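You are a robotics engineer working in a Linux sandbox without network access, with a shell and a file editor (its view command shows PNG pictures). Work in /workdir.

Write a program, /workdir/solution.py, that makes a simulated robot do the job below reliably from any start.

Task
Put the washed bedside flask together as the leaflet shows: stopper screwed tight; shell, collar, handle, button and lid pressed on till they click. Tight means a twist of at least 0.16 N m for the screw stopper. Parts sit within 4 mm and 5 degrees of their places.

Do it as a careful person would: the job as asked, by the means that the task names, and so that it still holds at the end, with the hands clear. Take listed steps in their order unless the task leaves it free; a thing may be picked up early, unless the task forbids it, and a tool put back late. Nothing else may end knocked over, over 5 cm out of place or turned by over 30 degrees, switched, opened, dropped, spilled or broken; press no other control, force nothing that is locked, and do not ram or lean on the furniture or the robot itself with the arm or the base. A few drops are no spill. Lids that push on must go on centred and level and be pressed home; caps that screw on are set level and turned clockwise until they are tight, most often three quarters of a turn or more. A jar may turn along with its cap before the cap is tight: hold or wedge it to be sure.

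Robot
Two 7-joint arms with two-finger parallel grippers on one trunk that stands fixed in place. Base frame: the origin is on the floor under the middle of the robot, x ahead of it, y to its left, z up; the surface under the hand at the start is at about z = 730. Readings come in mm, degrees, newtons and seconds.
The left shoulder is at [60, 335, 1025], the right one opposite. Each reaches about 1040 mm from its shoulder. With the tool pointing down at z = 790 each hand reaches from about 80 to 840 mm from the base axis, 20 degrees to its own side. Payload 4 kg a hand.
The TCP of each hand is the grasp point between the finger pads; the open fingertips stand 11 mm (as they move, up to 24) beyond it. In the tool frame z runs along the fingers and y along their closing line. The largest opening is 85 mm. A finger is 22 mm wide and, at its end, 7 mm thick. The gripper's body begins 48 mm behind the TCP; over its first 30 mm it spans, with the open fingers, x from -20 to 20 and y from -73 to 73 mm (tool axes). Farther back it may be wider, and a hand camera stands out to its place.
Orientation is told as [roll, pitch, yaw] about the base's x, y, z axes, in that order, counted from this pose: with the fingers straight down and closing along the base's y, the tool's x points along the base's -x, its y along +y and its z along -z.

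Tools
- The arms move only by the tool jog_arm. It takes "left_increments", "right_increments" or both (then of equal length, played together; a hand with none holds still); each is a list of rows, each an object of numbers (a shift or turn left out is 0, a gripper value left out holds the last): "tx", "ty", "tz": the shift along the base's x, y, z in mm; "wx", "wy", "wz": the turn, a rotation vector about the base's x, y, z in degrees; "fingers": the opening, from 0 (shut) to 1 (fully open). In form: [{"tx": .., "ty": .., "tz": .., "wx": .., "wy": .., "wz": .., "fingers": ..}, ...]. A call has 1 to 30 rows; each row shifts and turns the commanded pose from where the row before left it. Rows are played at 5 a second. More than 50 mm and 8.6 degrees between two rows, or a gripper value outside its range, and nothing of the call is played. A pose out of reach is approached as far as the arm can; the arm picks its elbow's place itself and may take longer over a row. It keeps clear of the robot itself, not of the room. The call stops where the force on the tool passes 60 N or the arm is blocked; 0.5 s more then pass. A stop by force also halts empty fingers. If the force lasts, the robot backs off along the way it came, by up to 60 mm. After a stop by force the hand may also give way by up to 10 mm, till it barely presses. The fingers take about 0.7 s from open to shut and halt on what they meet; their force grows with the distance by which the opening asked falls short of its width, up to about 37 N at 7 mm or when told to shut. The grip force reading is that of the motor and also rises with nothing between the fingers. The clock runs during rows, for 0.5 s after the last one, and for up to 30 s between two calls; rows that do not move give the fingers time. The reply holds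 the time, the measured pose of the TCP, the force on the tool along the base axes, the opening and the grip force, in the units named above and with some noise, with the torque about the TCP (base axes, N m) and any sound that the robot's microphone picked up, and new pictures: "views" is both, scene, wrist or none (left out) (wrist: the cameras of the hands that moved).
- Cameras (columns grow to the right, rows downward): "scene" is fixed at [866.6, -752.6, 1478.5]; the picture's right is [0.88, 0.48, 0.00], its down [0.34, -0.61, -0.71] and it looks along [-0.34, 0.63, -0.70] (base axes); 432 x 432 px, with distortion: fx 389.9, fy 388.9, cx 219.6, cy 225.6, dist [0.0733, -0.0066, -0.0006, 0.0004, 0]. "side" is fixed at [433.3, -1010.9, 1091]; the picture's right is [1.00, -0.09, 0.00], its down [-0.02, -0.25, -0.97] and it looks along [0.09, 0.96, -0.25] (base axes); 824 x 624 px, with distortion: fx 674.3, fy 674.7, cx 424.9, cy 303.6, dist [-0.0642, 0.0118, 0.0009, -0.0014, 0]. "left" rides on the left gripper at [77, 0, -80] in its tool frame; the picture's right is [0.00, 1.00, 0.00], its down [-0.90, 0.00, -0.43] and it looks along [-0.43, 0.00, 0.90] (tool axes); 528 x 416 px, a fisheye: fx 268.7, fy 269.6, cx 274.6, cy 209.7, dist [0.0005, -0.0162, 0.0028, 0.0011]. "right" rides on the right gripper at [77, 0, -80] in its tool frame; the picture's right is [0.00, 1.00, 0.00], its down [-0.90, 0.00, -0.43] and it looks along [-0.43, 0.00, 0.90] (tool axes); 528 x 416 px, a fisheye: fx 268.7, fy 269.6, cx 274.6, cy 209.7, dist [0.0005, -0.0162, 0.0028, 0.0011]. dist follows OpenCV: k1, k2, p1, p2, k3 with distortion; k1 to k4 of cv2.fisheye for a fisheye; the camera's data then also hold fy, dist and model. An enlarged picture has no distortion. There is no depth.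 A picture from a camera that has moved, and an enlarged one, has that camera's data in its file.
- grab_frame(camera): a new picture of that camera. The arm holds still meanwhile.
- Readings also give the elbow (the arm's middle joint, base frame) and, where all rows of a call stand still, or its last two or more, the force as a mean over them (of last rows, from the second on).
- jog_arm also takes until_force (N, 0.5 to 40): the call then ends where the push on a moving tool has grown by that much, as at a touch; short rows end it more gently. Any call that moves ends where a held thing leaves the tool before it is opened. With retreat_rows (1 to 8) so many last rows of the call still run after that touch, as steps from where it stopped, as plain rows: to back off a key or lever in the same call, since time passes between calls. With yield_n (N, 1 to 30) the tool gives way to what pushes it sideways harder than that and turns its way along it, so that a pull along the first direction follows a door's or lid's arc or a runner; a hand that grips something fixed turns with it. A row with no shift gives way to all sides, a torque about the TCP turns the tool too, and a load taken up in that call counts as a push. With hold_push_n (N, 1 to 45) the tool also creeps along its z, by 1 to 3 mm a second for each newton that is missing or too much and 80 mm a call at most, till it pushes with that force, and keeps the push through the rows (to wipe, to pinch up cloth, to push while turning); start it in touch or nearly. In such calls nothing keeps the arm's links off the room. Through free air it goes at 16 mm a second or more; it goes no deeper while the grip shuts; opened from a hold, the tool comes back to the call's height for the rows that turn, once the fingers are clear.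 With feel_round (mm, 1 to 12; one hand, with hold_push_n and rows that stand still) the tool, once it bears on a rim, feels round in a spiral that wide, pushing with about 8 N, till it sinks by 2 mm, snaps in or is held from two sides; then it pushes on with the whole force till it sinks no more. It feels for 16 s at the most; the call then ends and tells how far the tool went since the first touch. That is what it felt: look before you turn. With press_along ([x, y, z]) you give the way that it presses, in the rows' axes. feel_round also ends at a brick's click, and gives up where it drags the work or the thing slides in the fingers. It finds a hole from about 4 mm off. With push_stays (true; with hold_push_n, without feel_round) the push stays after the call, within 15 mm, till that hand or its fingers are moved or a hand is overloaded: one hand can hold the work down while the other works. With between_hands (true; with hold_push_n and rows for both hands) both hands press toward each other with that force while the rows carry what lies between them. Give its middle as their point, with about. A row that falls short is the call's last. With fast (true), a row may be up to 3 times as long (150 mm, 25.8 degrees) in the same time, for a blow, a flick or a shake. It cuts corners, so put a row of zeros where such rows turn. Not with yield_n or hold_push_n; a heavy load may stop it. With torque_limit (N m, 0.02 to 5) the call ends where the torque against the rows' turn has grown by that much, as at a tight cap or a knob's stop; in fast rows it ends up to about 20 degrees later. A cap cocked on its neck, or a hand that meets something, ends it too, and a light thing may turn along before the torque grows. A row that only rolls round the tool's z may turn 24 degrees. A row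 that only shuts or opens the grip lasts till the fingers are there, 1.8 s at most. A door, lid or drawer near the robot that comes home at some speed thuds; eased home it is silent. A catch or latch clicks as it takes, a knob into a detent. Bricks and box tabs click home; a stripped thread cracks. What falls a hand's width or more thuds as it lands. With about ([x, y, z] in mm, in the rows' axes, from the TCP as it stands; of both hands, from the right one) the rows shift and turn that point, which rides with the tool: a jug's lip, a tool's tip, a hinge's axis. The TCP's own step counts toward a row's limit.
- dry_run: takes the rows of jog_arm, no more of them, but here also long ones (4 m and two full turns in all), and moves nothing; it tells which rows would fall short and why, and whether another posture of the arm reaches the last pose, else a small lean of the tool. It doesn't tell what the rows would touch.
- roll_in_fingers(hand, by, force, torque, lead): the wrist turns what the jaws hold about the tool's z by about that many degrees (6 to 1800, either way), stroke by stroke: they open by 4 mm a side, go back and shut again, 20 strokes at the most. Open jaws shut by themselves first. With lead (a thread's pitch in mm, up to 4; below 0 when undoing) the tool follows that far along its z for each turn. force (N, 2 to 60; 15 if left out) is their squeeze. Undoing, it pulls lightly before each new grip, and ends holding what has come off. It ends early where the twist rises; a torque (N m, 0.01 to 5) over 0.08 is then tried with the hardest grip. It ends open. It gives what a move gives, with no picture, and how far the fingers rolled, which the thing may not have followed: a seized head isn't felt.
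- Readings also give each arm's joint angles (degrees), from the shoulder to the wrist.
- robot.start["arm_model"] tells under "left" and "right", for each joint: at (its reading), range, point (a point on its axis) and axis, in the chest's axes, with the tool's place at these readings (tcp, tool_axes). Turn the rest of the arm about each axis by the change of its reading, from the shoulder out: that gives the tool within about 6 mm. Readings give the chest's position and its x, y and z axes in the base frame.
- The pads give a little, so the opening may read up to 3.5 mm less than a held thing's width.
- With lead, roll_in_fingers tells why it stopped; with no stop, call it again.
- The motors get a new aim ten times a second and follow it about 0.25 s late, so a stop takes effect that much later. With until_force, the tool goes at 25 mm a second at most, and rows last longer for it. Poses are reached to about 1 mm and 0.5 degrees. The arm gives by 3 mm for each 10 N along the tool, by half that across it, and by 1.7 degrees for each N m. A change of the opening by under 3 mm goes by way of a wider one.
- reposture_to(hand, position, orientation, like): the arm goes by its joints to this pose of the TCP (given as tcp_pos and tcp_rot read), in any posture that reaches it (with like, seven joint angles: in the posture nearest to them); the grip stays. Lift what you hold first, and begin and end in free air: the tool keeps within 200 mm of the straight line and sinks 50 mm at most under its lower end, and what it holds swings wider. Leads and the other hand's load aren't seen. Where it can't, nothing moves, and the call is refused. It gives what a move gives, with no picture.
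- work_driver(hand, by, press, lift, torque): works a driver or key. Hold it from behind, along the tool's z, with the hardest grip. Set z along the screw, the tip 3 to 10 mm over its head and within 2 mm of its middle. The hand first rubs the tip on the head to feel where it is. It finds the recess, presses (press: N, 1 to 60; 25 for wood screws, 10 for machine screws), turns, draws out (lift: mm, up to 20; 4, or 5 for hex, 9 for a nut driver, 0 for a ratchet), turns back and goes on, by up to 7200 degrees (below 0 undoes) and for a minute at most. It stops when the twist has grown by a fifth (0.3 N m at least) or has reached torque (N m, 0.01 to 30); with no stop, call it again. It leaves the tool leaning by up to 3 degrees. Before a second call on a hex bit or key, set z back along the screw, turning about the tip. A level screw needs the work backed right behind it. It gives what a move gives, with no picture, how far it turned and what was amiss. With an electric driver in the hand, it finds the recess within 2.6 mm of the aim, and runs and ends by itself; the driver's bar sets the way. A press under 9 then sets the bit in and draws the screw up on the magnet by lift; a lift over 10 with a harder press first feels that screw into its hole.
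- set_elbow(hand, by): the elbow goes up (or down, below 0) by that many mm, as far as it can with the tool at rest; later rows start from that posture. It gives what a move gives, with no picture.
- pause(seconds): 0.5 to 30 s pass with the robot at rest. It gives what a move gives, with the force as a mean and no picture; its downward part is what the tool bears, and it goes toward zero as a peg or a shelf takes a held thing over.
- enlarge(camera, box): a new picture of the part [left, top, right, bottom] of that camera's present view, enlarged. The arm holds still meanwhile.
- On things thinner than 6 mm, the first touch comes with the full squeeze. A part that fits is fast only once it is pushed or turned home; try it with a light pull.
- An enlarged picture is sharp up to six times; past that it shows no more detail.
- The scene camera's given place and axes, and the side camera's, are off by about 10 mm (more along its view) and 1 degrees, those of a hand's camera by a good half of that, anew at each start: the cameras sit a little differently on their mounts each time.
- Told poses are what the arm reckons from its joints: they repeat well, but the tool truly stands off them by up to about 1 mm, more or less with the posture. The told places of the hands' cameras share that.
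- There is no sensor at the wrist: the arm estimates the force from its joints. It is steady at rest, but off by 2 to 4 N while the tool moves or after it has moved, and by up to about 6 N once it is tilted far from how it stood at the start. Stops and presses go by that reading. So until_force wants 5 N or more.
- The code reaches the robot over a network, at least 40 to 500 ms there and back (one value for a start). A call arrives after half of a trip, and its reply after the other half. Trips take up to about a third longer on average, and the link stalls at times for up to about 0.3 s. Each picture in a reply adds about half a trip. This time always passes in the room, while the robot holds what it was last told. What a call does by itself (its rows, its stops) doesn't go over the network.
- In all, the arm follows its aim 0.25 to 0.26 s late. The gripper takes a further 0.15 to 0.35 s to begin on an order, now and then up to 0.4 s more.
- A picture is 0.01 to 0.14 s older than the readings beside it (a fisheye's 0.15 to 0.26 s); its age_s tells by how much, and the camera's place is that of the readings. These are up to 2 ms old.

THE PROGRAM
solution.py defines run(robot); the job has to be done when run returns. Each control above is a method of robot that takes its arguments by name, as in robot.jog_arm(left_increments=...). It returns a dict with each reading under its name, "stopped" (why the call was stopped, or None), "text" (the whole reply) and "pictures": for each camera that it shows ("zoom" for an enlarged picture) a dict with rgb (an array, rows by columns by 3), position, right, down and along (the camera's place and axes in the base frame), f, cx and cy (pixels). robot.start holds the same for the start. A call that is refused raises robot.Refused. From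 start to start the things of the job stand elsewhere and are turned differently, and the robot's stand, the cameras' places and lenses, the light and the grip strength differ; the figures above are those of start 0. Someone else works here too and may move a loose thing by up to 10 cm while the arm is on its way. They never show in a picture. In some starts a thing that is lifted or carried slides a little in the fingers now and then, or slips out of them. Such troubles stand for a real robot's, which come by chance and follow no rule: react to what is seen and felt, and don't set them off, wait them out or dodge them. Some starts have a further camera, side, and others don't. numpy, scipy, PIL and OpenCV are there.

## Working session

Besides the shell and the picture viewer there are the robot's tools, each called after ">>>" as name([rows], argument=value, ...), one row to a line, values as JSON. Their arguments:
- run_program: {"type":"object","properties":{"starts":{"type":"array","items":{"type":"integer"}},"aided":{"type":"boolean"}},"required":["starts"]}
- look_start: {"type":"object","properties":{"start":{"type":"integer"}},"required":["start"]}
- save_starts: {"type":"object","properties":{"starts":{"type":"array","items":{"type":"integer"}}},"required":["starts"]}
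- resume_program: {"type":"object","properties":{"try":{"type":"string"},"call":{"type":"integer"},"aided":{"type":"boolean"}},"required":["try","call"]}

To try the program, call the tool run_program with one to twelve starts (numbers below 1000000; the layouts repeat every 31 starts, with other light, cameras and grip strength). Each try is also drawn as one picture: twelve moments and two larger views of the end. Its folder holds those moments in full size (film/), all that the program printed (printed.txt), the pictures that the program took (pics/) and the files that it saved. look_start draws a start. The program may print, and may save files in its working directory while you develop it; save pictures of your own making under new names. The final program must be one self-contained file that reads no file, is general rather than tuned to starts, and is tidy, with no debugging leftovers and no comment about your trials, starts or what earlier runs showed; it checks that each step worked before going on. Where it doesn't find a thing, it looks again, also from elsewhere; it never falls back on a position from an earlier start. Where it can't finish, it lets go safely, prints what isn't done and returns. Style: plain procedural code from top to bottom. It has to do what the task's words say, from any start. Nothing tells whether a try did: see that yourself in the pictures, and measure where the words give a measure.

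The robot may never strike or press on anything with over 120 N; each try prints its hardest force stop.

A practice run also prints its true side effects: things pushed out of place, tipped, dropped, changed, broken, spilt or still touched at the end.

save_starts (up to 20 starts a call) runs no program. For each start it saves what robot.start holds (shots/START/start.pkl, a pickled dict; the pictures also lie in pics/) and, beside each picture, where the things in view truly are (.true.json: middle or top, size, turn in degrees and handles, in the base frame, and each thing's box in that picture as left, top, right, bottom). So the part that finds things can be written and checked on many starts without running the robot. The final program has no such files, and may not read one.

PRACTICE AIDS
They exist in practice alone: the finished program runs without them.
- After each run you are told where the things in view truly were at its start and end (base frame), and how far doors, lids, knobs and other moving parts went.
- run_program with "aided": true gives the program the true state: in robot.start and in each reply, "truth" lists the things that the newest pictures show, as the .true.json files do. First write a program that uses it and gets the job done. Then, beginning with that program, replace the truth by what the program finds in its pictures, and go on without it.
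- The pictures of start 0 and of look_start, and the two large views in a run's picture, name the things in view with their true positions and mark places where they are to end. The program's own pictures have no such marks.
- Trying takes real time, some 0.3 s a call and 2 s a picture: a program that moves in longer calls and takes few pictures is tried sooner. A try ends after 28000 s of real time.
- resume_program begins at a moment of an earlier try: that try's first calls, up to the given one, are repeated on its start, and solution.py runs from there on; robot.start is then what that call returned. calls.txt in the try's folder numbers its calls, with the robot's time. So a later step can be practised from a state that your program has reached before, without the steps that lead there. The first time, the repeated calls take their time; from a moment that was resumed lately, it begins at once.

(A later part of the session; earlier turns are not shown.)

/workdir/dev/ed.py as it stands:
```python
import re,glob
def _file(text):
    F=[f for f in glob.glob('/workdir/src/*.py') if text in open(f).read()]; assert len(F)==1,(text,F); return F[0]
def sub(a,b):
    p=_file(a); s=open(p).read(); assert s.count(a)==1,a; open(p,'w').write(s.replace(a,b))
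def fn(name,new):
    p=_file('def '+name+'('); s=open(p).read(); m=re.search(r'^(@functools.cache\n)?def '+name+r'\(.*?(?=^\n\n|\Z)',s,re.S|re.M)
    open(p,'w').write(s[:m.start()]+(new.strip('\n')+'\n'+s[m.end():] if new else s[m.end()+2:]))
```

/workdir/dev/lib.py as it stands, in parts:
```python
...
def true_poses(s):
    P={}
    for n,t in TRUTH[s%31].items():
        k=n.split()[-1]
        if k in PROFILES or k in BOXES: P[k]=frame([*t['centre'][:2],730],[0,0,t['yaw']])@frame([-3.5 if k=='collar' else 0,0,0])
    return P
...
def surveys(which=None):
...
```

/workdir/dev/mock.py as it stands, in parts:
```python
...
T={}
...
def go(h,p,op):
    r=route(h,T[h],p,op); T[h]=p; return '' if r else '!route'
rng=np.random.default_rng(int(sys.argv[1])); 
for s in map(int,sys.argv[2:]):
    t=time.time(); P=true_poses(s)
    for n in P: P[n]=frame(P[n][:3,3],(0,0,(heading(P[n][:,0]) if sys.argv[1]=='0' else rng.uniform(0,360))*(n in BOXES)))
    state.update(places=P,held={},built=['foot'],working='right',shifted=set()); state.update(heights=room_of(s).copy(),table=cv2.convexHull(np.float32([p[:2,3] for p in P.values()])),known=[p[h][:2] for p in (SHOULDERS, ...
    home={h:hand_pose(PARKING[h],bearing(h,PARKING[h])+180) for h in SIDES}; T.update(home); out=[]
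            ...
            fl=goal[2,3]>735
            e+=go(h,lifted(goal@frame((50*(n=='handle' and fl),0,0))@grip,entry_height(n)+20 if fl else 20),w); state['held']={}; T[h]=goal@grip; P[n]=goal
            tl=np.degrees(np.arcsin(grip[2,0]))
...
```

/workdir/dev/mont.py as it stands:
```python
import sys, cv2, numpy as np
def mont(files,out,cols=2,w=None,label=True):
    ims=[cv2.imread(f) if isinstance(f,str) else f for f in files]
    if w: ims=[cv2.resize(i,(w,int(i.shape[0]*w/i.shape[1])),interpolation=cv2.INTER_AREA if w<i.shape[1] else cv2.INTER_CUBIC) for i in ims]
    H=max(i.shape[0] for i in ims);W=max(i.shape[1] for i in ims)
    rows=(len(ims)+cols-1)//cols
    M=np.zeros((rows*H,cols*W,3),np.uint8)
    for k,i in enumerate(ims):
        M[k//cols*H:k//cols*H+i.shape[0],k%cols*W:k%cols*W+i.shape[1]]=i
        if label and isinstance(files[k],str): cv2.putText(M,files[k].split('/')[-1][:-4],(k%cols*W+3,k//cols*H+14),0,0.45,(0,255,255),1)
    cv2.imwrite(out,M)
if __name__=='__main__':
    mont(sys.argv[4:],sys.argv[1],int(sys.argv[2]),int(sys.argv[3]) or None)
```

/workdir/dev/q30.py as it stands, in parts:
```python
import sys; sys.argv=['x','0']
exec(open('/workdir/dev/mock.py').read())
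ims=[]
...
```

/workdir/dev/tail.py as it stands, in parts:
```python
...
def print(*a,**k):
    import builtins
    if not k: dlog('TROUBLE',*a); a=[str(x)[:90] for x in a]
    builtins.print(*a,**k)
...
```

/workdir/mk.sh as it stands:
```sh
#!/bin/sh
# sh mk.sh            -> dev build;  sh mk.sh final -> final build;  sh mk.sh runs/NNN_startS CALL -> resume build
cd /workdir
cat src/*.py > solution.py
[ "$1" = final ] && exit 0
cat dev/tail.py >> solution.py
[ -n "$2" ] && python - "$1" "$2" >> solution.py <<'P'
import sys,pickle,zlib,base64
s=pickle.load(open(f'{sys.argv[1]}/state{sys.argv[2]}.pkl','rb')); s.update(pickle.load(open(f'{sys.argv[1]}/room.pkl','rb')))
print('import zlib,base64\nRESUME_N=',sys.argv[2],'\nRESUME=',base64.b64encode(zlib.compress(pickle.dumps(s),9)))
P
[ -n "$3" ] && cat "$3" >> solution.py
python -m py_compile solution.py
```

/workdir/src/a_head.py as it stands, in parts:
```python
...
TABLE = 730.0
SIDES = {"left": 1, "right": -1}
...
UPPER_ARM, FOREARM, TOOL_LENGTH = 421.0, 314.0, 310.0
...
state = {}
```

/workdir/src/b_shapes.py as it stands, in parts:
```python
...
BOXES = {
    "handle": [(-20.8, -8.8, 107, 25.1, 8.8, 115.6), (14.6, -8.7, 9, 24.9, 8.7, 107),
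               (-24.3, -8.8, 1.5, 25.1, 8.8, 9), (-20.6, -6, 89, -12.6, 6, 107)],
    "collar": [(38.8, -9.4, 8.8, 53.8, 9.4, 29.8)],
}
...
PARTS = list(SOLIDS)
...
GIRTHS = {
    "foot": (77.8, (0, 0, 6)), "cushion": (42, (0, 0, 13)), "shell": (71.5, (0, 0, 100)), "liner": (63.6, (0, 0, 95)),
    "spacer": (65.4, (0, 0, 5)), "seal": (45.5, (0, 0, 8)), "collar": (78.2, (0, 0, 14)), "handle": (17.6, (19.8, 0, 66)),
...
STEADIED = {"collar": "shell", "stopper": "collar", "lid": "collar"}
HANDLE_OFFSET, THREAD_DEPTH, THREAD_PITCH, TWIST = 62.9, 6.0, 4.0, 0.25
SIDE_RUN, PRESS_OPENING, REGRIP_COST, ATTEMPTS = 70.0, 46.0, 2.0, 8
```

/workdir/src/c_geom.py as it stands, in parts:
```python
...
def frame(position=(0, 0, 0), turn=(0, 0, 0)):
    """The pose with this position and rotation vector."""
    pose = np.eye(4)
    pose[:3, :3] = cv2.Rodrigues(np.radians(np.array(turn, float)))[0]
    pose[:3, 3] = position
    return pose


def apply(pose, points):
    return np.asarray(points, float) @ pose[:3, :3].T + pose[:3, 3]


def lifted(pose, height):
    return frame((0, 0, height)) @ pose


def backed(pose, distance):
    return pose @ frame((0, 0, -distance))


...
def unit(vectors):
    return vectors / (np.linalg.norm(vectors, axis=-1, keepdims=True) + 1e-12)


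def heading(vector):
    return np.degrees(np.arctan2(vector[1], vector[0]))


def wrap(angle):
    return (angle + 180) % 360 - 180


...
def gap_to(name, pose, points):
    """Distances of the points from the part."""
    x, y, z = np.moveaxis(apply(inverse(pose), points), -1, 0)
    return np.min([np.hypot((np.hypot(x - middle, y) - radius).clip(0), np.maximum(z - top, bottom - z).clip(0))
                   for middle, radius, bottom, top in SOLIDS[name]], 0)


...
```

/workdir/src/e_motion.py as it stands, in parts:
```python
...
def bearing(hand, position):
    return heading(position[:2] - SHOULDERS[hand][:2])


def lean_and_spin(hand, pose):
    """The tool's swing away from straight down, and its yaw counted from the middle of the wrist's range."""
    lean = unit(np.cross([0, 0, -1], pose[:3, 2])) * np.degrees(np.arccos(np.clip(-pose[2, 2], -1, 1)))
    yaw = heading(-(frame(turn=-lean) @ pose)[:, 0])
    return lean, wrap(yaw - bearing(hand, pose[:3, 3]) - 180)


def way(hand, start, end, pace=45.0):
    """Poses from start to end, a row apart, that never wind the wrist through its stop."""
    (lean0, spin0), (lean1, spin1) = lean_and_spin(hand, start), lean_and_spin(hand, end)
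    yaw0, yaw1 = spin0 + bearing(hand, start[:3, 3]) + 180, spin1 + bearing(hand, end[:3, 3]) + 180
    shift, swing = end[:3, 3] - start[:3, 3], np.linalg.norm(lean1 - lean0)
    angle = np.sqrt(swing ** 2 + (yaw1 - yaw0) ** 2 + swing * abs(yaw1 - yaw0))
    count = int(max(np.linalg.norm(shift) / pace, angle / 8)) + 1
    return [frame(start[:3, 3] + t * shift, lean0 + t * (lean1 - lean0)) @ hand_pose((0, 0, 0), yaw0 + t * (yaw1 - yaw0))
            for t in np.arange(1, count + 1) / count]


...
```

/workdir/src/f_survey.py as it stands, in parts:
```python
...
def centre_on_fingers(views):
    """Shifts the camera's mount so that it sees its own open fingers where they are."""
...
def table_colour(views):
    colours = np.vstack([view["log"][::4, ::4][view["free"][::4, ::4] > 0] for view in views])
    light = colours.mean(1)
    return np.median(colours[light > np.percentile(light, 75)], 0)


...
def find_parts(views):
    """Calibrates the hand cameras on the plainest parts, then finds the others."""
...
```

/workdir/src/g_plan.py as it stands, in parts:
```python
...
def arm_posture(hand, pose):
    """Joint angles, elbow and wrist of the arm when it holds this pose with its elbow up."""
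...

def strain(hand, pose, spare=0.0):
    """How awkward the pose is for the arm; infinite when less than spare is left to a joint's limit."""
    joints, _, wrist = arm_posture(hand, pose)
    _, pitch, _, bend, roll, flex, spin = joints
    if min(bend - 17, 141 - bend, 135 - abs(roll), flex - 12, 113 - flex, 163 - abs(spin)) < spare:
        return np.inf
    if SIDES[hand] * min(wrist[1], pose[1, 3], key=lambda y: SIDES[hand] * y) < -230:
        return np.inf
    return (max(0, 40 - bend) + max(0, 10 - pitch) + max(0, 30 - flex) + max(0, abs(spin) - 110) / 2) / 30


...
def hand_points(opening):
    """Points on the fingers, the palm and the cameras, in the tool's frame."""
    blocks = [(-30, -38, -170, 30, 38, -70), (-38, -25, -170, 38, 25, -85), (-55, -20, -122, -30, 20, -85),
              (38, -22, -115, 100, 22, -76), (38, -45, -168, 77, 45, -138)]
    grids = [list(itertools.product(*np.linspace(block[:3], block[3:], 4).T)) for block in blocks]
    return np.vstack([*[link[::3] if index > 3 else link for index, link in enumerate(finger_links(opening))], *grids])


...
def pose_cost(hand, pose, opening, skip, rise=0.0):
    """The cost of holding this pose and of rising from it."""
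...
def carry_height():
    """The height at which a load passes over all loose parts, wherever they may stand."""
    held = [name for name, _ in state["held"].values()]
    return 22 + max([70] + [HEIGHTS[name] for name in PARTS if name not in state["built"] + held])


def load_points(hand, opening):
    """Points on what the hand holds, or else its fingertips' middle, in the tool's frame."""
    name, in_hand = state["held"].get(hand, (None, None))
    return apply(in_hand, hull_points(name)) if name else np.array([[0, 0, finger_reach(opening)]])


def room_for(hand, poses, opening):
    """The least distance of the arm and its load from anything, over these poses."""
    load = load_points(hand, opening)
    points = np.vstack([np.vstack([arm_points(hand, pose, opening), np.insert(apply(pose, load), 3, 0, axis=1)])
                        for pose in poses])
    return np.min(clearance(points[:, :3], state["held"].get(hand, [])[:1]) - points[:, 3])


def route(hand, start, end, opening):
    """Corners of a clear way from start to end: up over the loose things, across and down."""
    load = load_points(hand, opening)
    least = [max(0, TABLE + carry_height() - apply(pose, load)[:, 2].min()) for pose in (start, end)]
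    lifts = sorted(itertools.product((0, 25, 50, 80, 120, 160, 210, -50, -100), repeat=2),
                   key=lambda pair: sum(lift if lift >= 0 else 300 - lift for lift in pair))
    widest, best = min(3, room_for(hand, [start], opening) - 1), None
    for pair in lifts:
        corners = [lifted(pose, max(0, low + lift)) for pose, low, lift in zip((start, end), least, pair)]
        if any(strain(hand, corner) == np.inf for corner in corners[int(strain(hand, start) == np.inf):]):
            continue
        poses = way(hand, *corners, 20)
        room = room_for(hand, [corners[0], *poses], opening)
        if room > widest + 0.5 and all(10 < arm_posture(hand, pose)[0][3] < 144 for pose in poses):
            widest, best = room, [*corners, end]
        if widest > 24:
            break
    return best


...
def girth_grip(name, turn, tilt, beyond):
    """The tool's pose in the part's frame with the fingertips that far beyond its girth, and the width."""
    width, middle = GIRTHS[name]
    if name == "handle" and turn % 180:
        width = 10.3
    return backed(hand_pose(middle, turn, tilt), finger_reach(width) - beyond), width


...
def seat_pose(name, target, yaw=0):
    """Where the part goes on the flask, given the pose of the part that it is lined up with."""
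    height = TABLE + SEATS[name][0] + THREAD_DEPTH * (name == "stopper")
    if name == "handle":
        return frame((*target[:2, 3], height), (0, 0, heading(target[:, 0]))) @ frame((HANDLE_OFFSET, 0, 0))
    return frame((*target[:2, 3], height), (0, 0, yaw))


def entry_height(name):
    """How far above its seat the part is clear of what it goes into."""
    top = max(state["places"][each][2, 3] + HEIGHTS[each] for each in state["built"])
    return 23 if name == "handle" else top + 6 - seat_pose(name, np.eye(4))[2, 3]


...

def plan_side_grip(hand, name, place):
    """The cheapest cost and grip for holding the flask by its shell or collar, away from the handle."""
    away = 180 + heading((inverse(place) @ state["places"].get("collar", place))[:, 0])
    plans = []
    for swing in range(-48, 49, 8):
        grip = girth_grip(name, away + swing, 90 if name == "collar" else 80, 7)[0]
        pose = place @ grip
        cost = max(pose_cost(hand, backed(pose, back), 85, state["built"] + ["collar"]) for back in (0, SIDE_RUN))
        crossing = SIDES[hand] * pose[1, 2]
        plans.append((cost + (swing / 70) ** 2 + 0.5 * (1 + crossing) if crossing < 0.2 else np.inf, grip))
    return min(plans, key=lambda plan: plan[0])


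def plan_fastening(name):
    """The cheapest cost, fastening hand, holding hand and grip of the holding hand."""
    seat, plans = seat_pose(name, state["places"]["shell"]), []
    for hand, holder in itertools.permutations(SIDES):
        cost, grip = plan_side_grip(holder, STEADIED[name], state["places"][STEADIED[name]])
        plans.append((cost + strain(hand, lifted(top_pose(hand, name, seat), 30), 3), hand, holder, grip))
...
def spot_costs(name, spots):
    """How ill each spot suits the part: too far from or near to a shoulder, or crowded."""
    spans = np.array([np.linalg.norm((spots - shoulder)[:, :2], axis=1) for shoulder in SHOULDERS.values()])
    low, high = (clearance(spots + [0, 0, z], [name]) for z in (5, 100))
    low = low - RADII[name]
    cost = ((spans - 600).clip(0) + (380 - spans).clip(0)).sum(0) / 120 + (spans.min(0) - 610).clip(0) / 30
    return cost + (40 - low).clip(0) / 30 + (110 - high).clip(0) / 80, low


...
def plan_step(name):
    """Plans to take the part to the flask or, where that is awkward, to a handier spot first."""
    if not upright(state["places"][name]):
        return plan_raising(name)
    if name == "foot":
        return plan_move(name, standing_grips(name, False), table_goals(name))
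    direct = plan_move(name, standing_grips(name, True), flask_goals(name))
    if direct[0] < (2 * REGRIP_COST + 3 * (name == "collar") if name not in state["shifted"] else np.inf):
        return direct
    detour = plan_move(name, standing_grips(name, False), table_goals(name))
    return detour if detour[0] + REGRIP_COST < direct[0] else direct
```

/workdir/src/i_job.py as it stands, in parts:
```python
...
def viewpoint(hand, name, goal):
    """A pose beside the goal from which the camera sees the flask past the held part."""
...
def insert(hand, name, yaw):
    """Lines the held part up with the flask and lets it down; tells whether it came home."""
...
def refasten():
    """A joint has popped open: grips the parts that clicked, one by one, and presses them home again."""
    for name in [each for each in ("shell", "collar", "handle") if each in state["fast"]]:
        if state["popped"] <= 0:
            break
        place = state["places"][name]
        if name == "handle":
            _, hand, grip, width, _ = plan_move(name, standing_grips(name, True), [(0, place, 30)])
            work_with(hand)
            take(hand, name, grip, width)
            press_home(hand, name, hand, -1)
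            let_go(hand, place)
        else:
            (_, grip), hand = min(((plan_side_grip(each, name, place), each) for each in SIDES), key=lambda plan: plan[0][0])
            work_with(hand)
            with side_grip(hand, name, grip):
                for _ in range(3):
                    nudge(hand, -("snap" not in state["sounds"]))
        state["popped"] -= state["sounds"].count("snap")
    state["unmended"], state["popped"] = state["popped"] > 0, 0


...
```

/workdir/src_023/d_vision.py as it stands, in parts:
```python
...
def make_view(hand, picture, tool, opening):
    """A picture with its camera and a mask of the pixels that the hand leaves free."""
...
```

```bash
cd /workdir && export OPENBLAS_NUM_THREADS=1 && cat > /tmp/e.py <<'E'
exec(open('/workdir/dev/ed.py').read())
fn('lean_and_spin','''
def middle_yaw(hand, pose):
    """The tool's yaw in the middle of the wrist's range."""
    return bearing(hand, apply(pose, [0, 0, -TOOL_LENGTH])) + 180


def lean_and_spin(hand, pose):
    """The tool's swing away from straight down, and its yaw counted from the middle yaw."""
    lean = unit(np.cross([0, 0, -1], pose[:3, 2])) * np.degrees(np.arccos(np.clip(-pose[2, 2], -1, 1)))
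    return lean, wrap(heading(-(frame(turn=-lean) @ pose)[:, 0]) - middle_yaw(hand, pose))
''')
sub("yaw0, yaw1 = spin0 + bearing(hand, start[:3, 3]) + 180, spin1 + bearing(hand, end[:3, 3]) + 180","yaw0, yaw1 = spin0 + middle_yaw(hand, start), spin1 + middle_yaw(hand, end)")
sub('''and all(10 < arm_posture(hand, pose)[0][3] < 144 for pose in poses):''','''and all(within_limits(hand, pose) for pose in poses):''')
sub('''def strain(''','''def within_limits(hand, pose):
    _, _, _, bend, roll, flex, _ = arm_posture(hand, pose)[0]
    return 10 < bend < 144 and abs(roll) < 160 and flex < 116


def strain(''')
fn('plan_side_grip','''
def plan_side_grip(hand, name, place):
    """The cheapest cost and grip for holding the flask by its shell or collar."""
    flask, outside = state["built"] + ["collar"], hand_points(85)
    collar = state["places"]["collar"]
    pieces = [("collar", collar)] + [("handle", seat_pose("handle", collar))] * (name == "collar" or "handle" in flask)
    plans = [(np.inf, None)]
    for turn, tilt in itertools.product(range(0, 360, 10), SIDE_TILTS[name]):
        grip = girth_grip(name, turn, tilt, 7)[0]
        pose = place @ grip
        crossing = SIDES[hand] * pose[1, 2]
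        if crossing > 0.2 or strain(hand, pose, 5) == np.inf or name == "collar" and abs(turn - 180) > 60:
            continue
        if all(gap_to(*piece, apply(pose, outside[outside[:, 2] < -30])).min() > 6 for piece in pieces):
            cost = max(pose_cost(hand, backed(pose, back), 85, flask) for back in (0, SIDE_RUN))
            plans.append((cost + 0.5 * (1 + crossing) + (name == "collar") * ((turn - 180) / 80) ** 2, grip))
    return min(plans, key=lambda plan: plan[0])
''')
sub('''HANDLE_OFFSET, THREAD''','''SIDE_TILTS = {"shell": (-60, -75, 80), "collar": (-75, -88, 90)}
HANDLE_OFFSET, THREAD''')
sub('"shell": (71.5, (0, 0, 100))','"shell": (71.5, (0, 0, 115))')
E
python /tmp/e.py; python dev/mock.py 0 11 20 29 8 14 19 3 18 23 13 27
```

```text
11 20s stay0.2/0.0 sea>T:l-20,2.8 col:l0,4.9 [l-100,0.0] han:r20,2.6 str:l20,6.1 [r135,0.9] but:l40,3.0 [r135,0.9]
20 15s stay1.5/2.7 col>T:l0,0.0 col>T:l0,0.0 col>T:l0,0.0 [FAIL] sto:r50,2.4 [FAIL] [FAIL]
29 16s stay0.3/0.0 col>T:r0,0.4 col>T:r0,0.1 col>T:r0,0.1 [l-95,0.0] [FAIL] [FAIL]
8 8s stay4.6/0.5 foo>T:r0,0.5 col:r30,3.5 [r90,0.0] [r75,0.9] [r75,0.9]
14 12s stay1.0/0.4 col:r0,2.6 [l-75,0.0] [l-105,0.9] [l-105,0.9]
19 15s stay0.0/0.0 col>T:r0,0.2 col>T:r0,0.0 col>T:r0,0.0 [r90,0.0] [FAIL] [FAIL]
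3 14s stay0.0/0.0 col:l0,2.8 [l-95,0.0] [r125,1.5!route!route] [r125,1.5!route!route]
18 13s stay1.0/0.7 [l-90,0.0] sto:l40,1.9 [l-110,0.5] but>T:r-20,2.5 [l-110,0.5]
23 12s stay0.3/0.1 col:r30,4.4 [l-95,0.0] [r100,0.9] [r100,1.1]
13 8s stay0.2/0.0 col:r0,3.4 [r95,0.0] han:r-10,2.9!route [r115,0.5] [r115,0.5]
27 9s stay0.0/0.0 col:r50,5.7 [l-90,0.0] han:r30,2.6 [r130,0.9] [r130,0.9]
```

```bash
cd /workdir && export OPENBLAS_NUM_THREADS=1 && cat > /tmp/e.py <<'E'
exec(open('/workdir/dev/ed.py').read())
fn('plan_side_grip','''
def plan_side_grip(hand, name, place):
    """The cheapest cost and grip for holding the flask by its shell, or by its collar from the spout's side."""
    flask, outside = state["built"] + ["collar"], hand_points(85)
    collar = state["places"]["collar"]
    pieces = [("collar", collar)] + [("handle", seat_pose("handle", collar))] * (name == "collar" or "handle" in flask)
    plans = [(np.inf, None)]
    for turn, tilt in itertools.product(range(0, 360, 10), SIDE_TILTS[name]):
        grip = girth_grip(name, turn, tilt, 7)[0]
        pose, swing = place @ grip, heading(grip[:, 2]) * (name == "collar")
        crossing = SIDES[hand] * pose[1, 2]
        if crossing > 0.2 or abs(swing) > 55 or strain(hand, pose, 5) == np.inf:
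            continue
        if all(gap_to(*piece, apply(pose, outside[outside[:, 2] < -30])).min() > 6 for piece in pieces):
            cost = max(pose_cost(hand, backed(pose, back), 85, flask) for back in (0, SIDE_RUN))
            plans.append((cost + 0.5 * (1 + crossing) + (swing / 70) ** 2, grip))
    return min(plans, key=lambda plan: plan[0])
''')
E
python /tmp/e.py; (python dev/mock.py 0 $(seq 0 2 30) > v/m0.txt &  python dev/mock.py 0 $(seq 1 2 30) > v/m1.txt; wait); sort -n v/m0.txt v/m1.txt
```

```text
0 9s stay1.5/0.0 foo>T:r0,0.0 col:r0,2.8 [r85,0.0] han:r40,2.8 [l-95,0.0] [l-95,0.0]
1 9s stay0.2/0.0 [l-85,0.0] [r110,0.1] [r110,0.1]
2 8s stay3.2/0.5 foo>T:l0,0.5 col:r20,3.5 [r95,0.0] han>T:r40,2.1 str:l40,2.1 [r75,0.0] [r75,0.0]
3 9s stay0.0/0.0 [l-95,0.0] [l-85,0.0] [l-85,0.0]
4 11s stay1.5/0.0 foo>T:r0,0.0 col:r30,4.3 [l-90,0.0] han>T:l10,0.6 [r110,0.1] [r110,0.1]
5 8s stay1.9/0.2 foo>T:l0,0.2 lin:l40,1.6 [l-95,0.0] [l-70,0.1] [l-70,0.1]
6 9s stay2.0/0.8 foo>T:r0,0.8 col:r10,3.3 [l-85,0.0] han>T:r50,2.5 sto:r50,2.8 [l-75,0.0] [l-75,0.0]
7 9s stay0.5/0.2 col:r0,3.1 [r95,0.1] [r110,0.1] [r110,0.1]
8 8s stay4.6/0.5 foo>T:r0,0.5 [r90,0.0] [r110,0.1] [r110,0.1]
9 9s stay0.0/0.0 [r90,0.0] [r95,0.0] [r95,0.0]
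10 13s stay0.0/0.0 col:r20,3.3 [r85,0.0] han>T:r40,2.0 [l-105,0.0] [l-105,0.0]
11 10s stay0.2/0.0 sea>T:l-20,2.8 col:l0,2.7 [l-100,0.0] [l-95,0.1] but:l40,3.6 [l-95,0.1]
12 8s stay0.4/0.2 col:r20,3.7 [r85,0.0] han>T:r60,3.0 [r105,0.0] [r105,0.0]
13 8s stay0.2/0.0 col:r0,2.8 [r95,0.0] han:r-10,2.9!route [r105,0.0] [r105,0.0]
14 9s stay1.0/0.4 [l-75,0.0] [l-100,0.1] [l-100,0.1]
15 12s stay1.3/1.2 col:r10,3.4 [l-105,0.0] han>T:l20,1.2 [l-105,0.0] [l-105,0.0]
16 10s stay2.6/1.3 foo>T:r0,1.3 [l-85,0.0] sto:l40,1.8 [l-90,0.0] but:l40,2.7 lid:r30,2.8 [l-90,0.0]
17 10s stay5.6/1.5 foo>T:r10,1.5 col:r40,3.6 [l-100,0.1] han:r10,1.5!route [l-70,0.1] [l-70,0.1]
18 9s stay1.0/0.7 [l-90,0.0] [l-75,0.0] but>T:r-20,2.5 [l-75,0.0]
19 13s stay0.0/0.0 [r90,0.0] [l-105,0.0] [l-105,0.0]
20 10s stay1.5/2.7 col>T:l0,0.0 col>T:l0,0.0 col>T:l0,0.0 [FAIL] sto:r50,2.4 [FAIL] [FAIL]
21 13s stay0.2/0.0 col:r30,3.9 [r95,0.0] [r95,0.0] [r95,0.2]
22 10s stay1.1/0.6 col:r40,4.3 [r90,0.0] han>T:r20,1.0 [r75,0.0] [r75,0.0]
23 11s stay0.3/0.1 col:r30,3.5 [l-95,0.0] [l-70,0.1] [l-70,0.1]
24 11s stay0.4/0.4 [l-105,0.0] [l-125,0.1] [l-125,0.1]
25 12s stay2.5/0.2 foo>T:r0,0.2 [l-90,0.0] [l-125,0.1] lid:r40,2.6 [l-125,0.1]
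26 9s stay1.3/0.5 foo>T:r0,0.5 col:r30,3.7 [l-95,0.0] han>T:r20,1.0 [l-90,0.0] [l-90,0.0]
27 9s stay0.0/0.0 col:r50,4.6 [l-90,0.0] [l-90,0.0] [l-90,0.0]
28 18s stay0.7/0.3 col:r20,3.6 [l-90,0.0] han>T:r30,1.3 [l-110,0.1] [l-110,0.1]
29 10s stay0.3/0.0 [l-95,0.0] str:l50,3.0 [l-90,0.0] [l-90,0.0]
30 9s stay1.6/0.0 foo>T:r0,0.0 col:l40,2.9 [l-95,0.0] [l-110,0.1] [l-110,0.1]
```

```bash
cd /workdir && export OPENBLAS_NUM_THREADS=1 && cat > /tmp/e.py <<'E'
exec(open('/workdir/dev/ed.py').read())
sub('''    if min(bend - 17, 141 - bend, 135 - abs(roll), flex - 12, 113 - flex, 163 - abs(spin)) < spare:
        return np.inf
    if SIDES[hand] * min(wrist[1], pose[1, 3], key=lambda y: SIDES[hand] * y) < -230:
        return np.inf
    return (max(0, 40 - bend) + max(0, 10 - pitch) + max(0, 30 - flex) + max(0, abs(spin) - 110) / 2) / 30
''','''    across = max(-SIDES[hand] * wrist[1], -SIDES[hand] * pose[1, 3])
    if min(bend - 17, 141 - bend, 135 - abs(roll), flex - 12, 113 - flex, 163 - abs(spin), 295 - across) < spare:
        return np.inf
    return np.clip([40 - bend, 10 - pitch, 30 - flex, (abs(spin) - 110) / 2, across - 220], 0, None).sum() / 30
''')
sub('''    return cost + (40 - low).clip(0) / 30''','''    if name == "foot":
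        cost += (np.abs(spots[:, 1]) - 150).clip(0) / 15
    return cost + (40 - low).clip(0) / 30''')
s=open('/workdir/dev/mock.py').read()
s=s.replace("e+=go(h,lifted(goal@frame((50*(n=='handle' and fl),0,0))@grip,entry_height(n)+20 if fl else 20),w);","state['readings']={h+'_opening':w}\n            try: e+=go(h,viewpoint(h,n,goal) if fl else lifted(goal@grip,30),w)\n            except RuntimeError: e+='!view'\n           ")
open('/workdir/dev/mock.py','w').write(s)
E
python /tmp/e.py; (python dev/mock.py 0 13 17 20 27 16 25 28 > v/m0.txt &  python dev/mock.py 1 13 17 20 27 2 6 8 > v/m1.txt; wait); sort -n v/m0.txt v/m1.txt
```

```text
2 10s stay3.2/0.5 foo>T:l0,0.5 col:r20,3.5 [r95,0.0] han>T:r40,2.1 str:l40,2.1 [r75,0.0] [r75,0.0]
6 11s stay2.0/0.8 foo>T:r0,0.8 col:r10,3.2 [r85,0.0] HANDLE-FAIL [l-105,0.0] [l-105,0.0]
8 9s stay4.6/0.5 foo>T:r0,0.5 [l-90,0.0] [l-85,0.0] [l-85,0.0]
13 10s stay0.2/0.0 [r95,0.0] han:r10,1.6!route [r115,0.1] [r115,0.1]
13 10s stay0.2/0.0 col:r0,2.8 [r95,0.0] han:r-10,2.9!route [r105,0.0] [r105,0.0]
16 11s stay2.6/1.3 foo>T:r0,1.3 [l-85,0.0] sto:l40,1.8 [l-90,0.0] but:l40,2.7 lid:r30,2.8 [l-90,0.0]
17 10s stay5.6/1.5 foo>T:r10,1.5 col:r40,3.7 [l-100,0.1] [l-75,0.0] [l-75,0.0]
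17 10s stay5.6/1.5 foo>T:r10,1.5 col:r50,5.5 [l-100,0.1] han:r10,2.2!route [l-75,0.2] [l-75,0.2]
20 11s stay9.6/4.9 foo>T:l20,4.9 col:l10,5.0 [r90,0.0] han>T:r30,1.3 han:l0,1.6!route [r65,0.1] [r65,0.2]
20 12s stay9.6/4.5 foo>T:l0,4.5 col:r0,6.3 [l-90,0.2] han:r40,2.2 str>T:r60,7.1!route sto:l40,1.9 [l-90,0.3] [l-90,0.6]
25 12s stay12.7/0.2 foo>T:r0,0.2 [l-90,0.0] [l-125,0.1] lid:r40,2.6 [l-125,0.1]
27 10s stay0.0/0.0 col:r50,5.1 [l-90,0.0] han>T:r20,1.1 [r110,0.1] [r110,0.1]
27 9s stay0.0/0.0 col:r50,4.6 [l-90,0.0] [l-90,0.0] [l-90,0.0]
28 14s stay1.2/0.3 foo>T:r0,0.3 col:r20,3.6 [l-90,0.0] han>T:r30,1.3 [l-110,0.1] but:l30,2.6 [l-110,0.1]
```

```bash
cd /workdir && export OPENBLAS_NUM_THREADS=1 && python - <<'E'
s=open('dev/mock.py').read()
s=s.replace("    r=route(h,T[h],p,op); T[h]=p; return '' if r else '!route'","""    r=route(h,T[h],p,op)
    if not r and os.environ.get('V'):
        np.set_printoptions(precision=0); print('NOROUTE',h,list(state['held']),T[h][:3,3],lean_and_spin(h,T[h]),p[:3,3],lean_and_spin(h,p))
        for l in (0,50,100,150,200): 
            W=way(h,lifted(T[h],l+60),lifted(p,l*(p[2,3]<900)),20); print(l,[round(strain(h,w),1) for w in W[::len(W)//6]],np.array([room_for(h,[w],op) for w in W[::2]]),all(within_limits(h,w) for w in W))
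    T[h]=p; return '' if r else '!route'""")
open('dev/mock.py','w').write(s)
E
V=1 python dev/mock.py 0 13 17 20; V=1 python dev/mock.py 1 20
```

```text
NOROUTE right ['right'] [ 704. -167.  864.] (array([ 8., -7.,  0.]), np.float64(-142.79239588954732)) [524. 166. 982.] (array([10.,  3.,  0.]), np.float64(-118.20598918937732))
0 [np.float64(0.5), np.float64(0.4), np.float64(0.4), np.float64(0.3), np.float64(0.3), np.float64(0.2), np.float64(0.3)] [101.  77.  66.  47.  29.   1.   0.   0.   5.  37.] True
50 [np.float64(0.5), np.float64(0.4), np.float64(0.4), np.float64(0.3), np.float64(0.3), np.float64(0.2), np.float64(0.4)] [123. 102.  90.  55.  24.   0.   0.   0.  17.  55.] True
100 [np.float64(0.5), np.float64(0.5), np.float64(0.4), np.float64(0.3), np.float64(0.3), np.float64(0.2), np.float64(0.3)] [157. 138. 104.  67.  32.   2.   0.   0.   1.  37.] True
150 [np.float64(0.9), np.float64(0.6), np.float64(0.4), np.float64(0.3), np.float64(0.3), np.float64(0.3), np.float64(0.3)] [178. 141. 104.  67.  32.   1.   0.   0.   1.  36.] True
200 [inf, np.float64(1.1), np.float64(0.7), np.float64(0.5), np.float64(0.4), np.float64(0.3), np.float64(0.3)] [183. 145. 109.  75.  41.   8.   0.   0.   2.  20.  55.] False
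13 10s stay0.2/0.0 col:r0,2.8 [r95,0.0] han:r-10,2.9!route [r105,0.0] [r105,0.0]
17 9s stay5.6/1.5 foo>T:r10,1.5 col:r40,3.7 [l-100,0.1] [l-75,0.0] [l-75,0.0]
NOROUTE left ['left'] [472.   6. 862.] (array([0., 0., 0.]), np.float64(38.608893771478904)) [724. 210. 981.] (array([0., 0., 0.]), np.float64(-124.32412921027114))
0 [np.float64(0.0), np.float64(0.0), np.float64(0.0), np.float64(0.0), np.float64(0.0), np.float64(0.0), np.float64(0.0), np.float64(0.2), np.float64(1.0)] [77. 57. 22.  0.  0.  0.  0. 18. 55.] True
50 [np.float64(0.0), np.float64(0.0), np.float64(0.0), np.float64(0.0), np.float64(0.0), np.float64(0.0), np.float64(0.0), np.float64(0.2), np.float64(1.0)] [105.  69.  32.   6.   0.   0.   0.  17.  55.] True
100 [np.float64(0.0), np.float64(0.0), np.float64(0.0), np.float64(0.0), np.float64(0.0), np.float64(0.0), np.float64(0.0), np.float64(0.2), np.float64(1.0)] [113.  78.  42.   8.   0.   0.   0.  17.  55.] True
150 [np.float64(0.0), np.float64(0.0), np.float64(0.0), np.float64(0.0), np.float64(0.0), np.float64(0.0), np.float64(0.0), np.float64(0.3), np.float64(1.0)] [113.  78.  41.   6.   0.   0.   0.  17.  55.] True
200 [np.float64(0.0), np.float64(0.0), np.float64(0.0), np.float64(0.0), np.float64(0.0), np.float64(0.3)] [120.  83.  46.  13.   0.   0.   0.   1.  37.] True
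20 10s stay9.6/4.9 foo>T:l20,4.9 col:l10,5.0 [r90,0.0] han>T:r30,1.3 han:l0,1.6!route [r65,0.1] [r65,0.2]
20 9s stay9.6/4.9 foo>T:l20,4.9 col:l30,4.1 [r90,0.0] han>T:r30,1.3 [r105,0.0] [r105,0.1]
```

```bash
cd /workdir && export OPENBLAS_NUM_THREADS=1 && cat > /tmp/e.py <<'E'
exec(open('/workdir/dev/ed.py').read())
fn('route','''
def route(hand, start, end, opening):
    """Corners of a clear way from start to end: up over the loose things, across or around, and down."""
    load = load_points(hand, opening)
    least = [max(0, TABLE + carry_height() - apply(pose, load)[:, 2].min()) for pose in (start, end)]
    lifts = sorted(itertools.product((0, 25, 50, 80, 120, 160, 210, -50, -100), repeat=2),
                   key=lambda pair: sum(lift if lift >= 0 else 300 - lift for lift in pair))
    sideways = unit(np.cross([0, 0, 1], (end - start)[:3, 3]))
    widest, best = min(3, room_for(hand, [start], opening) - 1), None
    for aside, pair in itertools.product((0, 130, -130), lifts):
        corners = [lifted(pose, max(0, low + lift)) for pose, low, lift in zip((start, end), least, pair)]
        if aside:
            straight = way(hand, *corners, 10)
            corners.insert(1, frame(aside * sideways) @ straight[len(straight) // 2])
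        if any(strain(hand, corner) == np.inf for corner in corners[int(strain(hand, start) == np.inf):]):
            continue
        poses = [pose for a, b in itertools.pairwise(corners) for pose in way(hand, a, b, 20)]
        room = room_for(hand, [corners[0], *poses], opening) - abs(aside) / 26
        if room > widest + 0.5 and all(within_limits(hand, pose) for pose in poses):
            widest, best = room, [*corners, end]
        if widest > (12 if aside else 24):
            break
    return best
''')
E
python /tmp/e.py; python -V; (python dev/mock.py 0 13 17 20 > v/m0.txt; python dev/mock.py 2 $(seq 0 2 30) >> v/m0.txt ) &  python dev/mock.py 2 $(seq 1 2 30) > v/m1.txt; wait; sort -n v/m0.txt v/m1.txt | grep -E "FAIL|\!|^20|^13"
```

```text
Python 3.13.15
13 11s stay0.2/0.0 col:r0,3.0 [r95,0.0] han>T:r10,0.8 [r105,0.0] [r105,0.0]
13 12s stay0.2/0.0 col:r0,2.8 [r95,0.0] han:r-10,2.9!route [r105,0.0] [r105,0.0]
20 10s stay9.6/4.9 foo>T:l20,4.9 col:l10,5.0 [r90,0.0] han>T:r30,1.3 [r65,0.1] [r65,0.2]
20 13s stay9.6/4.5 foo>T:l0,4.5 col:r30,4.8 [l-90,0.2] han>T:r20,1.0 str>T:r60,7.2!route sto:l40,1.9 [l-95,0.3] [l-95,0.7]grep: warning: stray \ before !
```

```bash
cd /workdir && export OPENBLAS_NUM_THREADS=1 && cat > /tmp/e.py <<'E'
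exec(open('/workdir/dev/ed.py').read())
sub('''            straight = way(hand, *corners, 10)
            corners.insert(1, frame(aside * sideways) @ straight[len(straight) // 2])
''','''            narrowest = min(way(hand, *corners), key=lambda pose: room_for(hand, [pose], opening))
            corners.insert(1, frame(aside * sideways) @ narrowest)
''')
sub("cost += (np.abs(spots[:, 1]) - 150).clip(0) / 15","cost += (np.abs(spots[:, 1]) - 160).clip(0) / 50 + (np.abs(spots[:, 1]) - 272).clip(0)")
E
python /tmp/e.py; (python dev/mock.py 0 13 17 20 25 > v/m0.txt; python dev/mock.py 3 $(seq 0 2 30) >> v/m0.txt ) &  python dev/mock.py 3 $(seq 1 2 30) > v/m1.txt; wait; sort -n v/m0.txt v/m1.txt | grep -E 'FAIL|!|^20|^13'
```

```text
13 13s stay0.2/0.0 col:r0,3.1 [r95,0.0] han:r-10,3.4 [r75,0.0] [r75,0.0]
13 15s stay0.2/0.0 col:r0,2.8 [r95,0.0] han:r-10,2.9 [r105,0.0] [r105,0.0]
20 8s stay3.8/4.6 col:l0,5.7 [r85,1.4] han>T:r20,1.2 [r95,1.5] lid:r30,3.3 [r95,1.5]
20 9s stay3.8/4.9 col:l0,5.8 [r85,1.4] han>T:r30,1.3 [r85,1.5] lid:r30,3.3 [r85,1.5]
```

```bash
cd /workdir && export OPENBLAS_NUM_THREADS=1 && cat > dev/q32.py <<'E'
exec(open('/workdir/dev/lib.py').read())
for s,V in surveys(sys.argv[1]):
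    t=time.process_time(); state.update(mount={h:np.eye(4) for h in SIDES},places={},white={})
    V=[make_view(v['hand'],v['lens'],v['tool'],v['opening']) for v in V]
    for h in SIDES:
        own=[v for v in V if v['hand']==h and v['opening']>84]; state['white'][h]=table_colour(own); centre_on_fingers(own)
    V=[make_view(v['hand'],v['lens'],v['tool'],v['opening']) for v in V]
    P=find_parts(V); T=true_poses(s)
    print(s,f'{time.process_time()-t:.0f}s',*[f"{n[:3]}:{np.linalg.norm((P[n]-T[n])[:2,3]):.0f}"+(f"/{wrap(heading(P[n][:,0])-heading(T[n][:,0])):.0f}" if n in BOXES else '') if n in P else n.upper() for n in PARTS],flush=True)
E
ls -d runs/023*; (python dev/q32.py 023 > v/s0.txt 2>&1 & python dev/q32.py 015 > v/s1.txt 2>&1; wait); cat v/s0.txt v/s1.txt
```

```text
runs/023_start0
runs/023_start1
runs/023_start2
runs/023_start3
runs/023_start4
runs/023_start5
runs/023_start6
runs/023_start7
0 57s foo:1 cus:1 she:2 lin:1 spa:2 sea:2 col:1/1 han:2/2 str:2 sto:2 but:2 lid:1
1 71s foo:2 cus:1 she:3 lin:1 spa:1 sea:2 col:1/177 han:2/1 str:0 sto:1 but:1 lid:1
2 70s foo:1 cus:2 she:1 lin:1 spa:2 sea:1 col:2/-1 han:3/2 str:2 sto:1 but:1 lid:2
3 84s foo:1 cus:2 she:2 lin:2 spa:1 sea:3 col:1/0 han:0/1 str:1 sto:1 but:2 lid:2
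4 58s foo:2 cus:1 she:2 lin:2 spa:2 sea:3 col:2/-136 han:2/-1 str:2 sto:2 but:2 lid:2
5 52s foo:1 cus:1 she:2 lin:1 spa:1 sea:2 col:1/-2 han:1/0 str:2 sto:0 but:1 lid:0
6 57s foo:1 cus:1 she:2 lin:1 spa:1 sea:0 col:1/3 han:2/-2 str:1 sto:1 but:1 lid:0
7 66s foo:1 cus:0 she:2 lin:1 spa:0 sea:0 col:2/1 han:1/-0 str:1 sto:1 but:1 lid:1
29 65s foo:1 cus:1 she:2 lin:1 spa:1 sea:1 col:1/-0 han:1/1 str:1 sto:1 but:2 lid:0
20 55s foo:1 cus:1 she:2 lin:1 spa:1 sea:1 col:1/-0 han:0/-0 str:0 sto:0 but:0 lid:1
8 72s foo:0 cus:1 she:2 lin:2 spa:1 sea:1 col:1/166 han:1/-1 str:0 sto:1 but:0 lid:1
25 71s foo:2 cus:3 she:4 lin:1 spa:2 sea:1 col:1/-1 han:1/2 str:1 sto:2 but:4 lid:3
28 66s foo:0 cus:0 she:1 lin:1 spa:1 sea:0 col:1/1 han:1/2 str:1 sto:1 but:0 lid:1
9 53s foo:1 cus:1 she:1 lin:1 spa:1 sea:0 col:1/1 han:2/-3 str:1 sto:1 but:1 lid:1
14 66s foo:0 cus:0 she:0 lin:1 spa:0 sea:1 col:1/1 han:1/1 str:1 sto:1 but:1 lid:1
12 60s foo:2 cus:1 she:1 lin:1 spa:0 sea:2 col:1/-0 han:1/-1 str:1 sto:1 but:1 lid:1
```

```bash
cd /workdir && sh mk.sh
```

```text
(no output)
```

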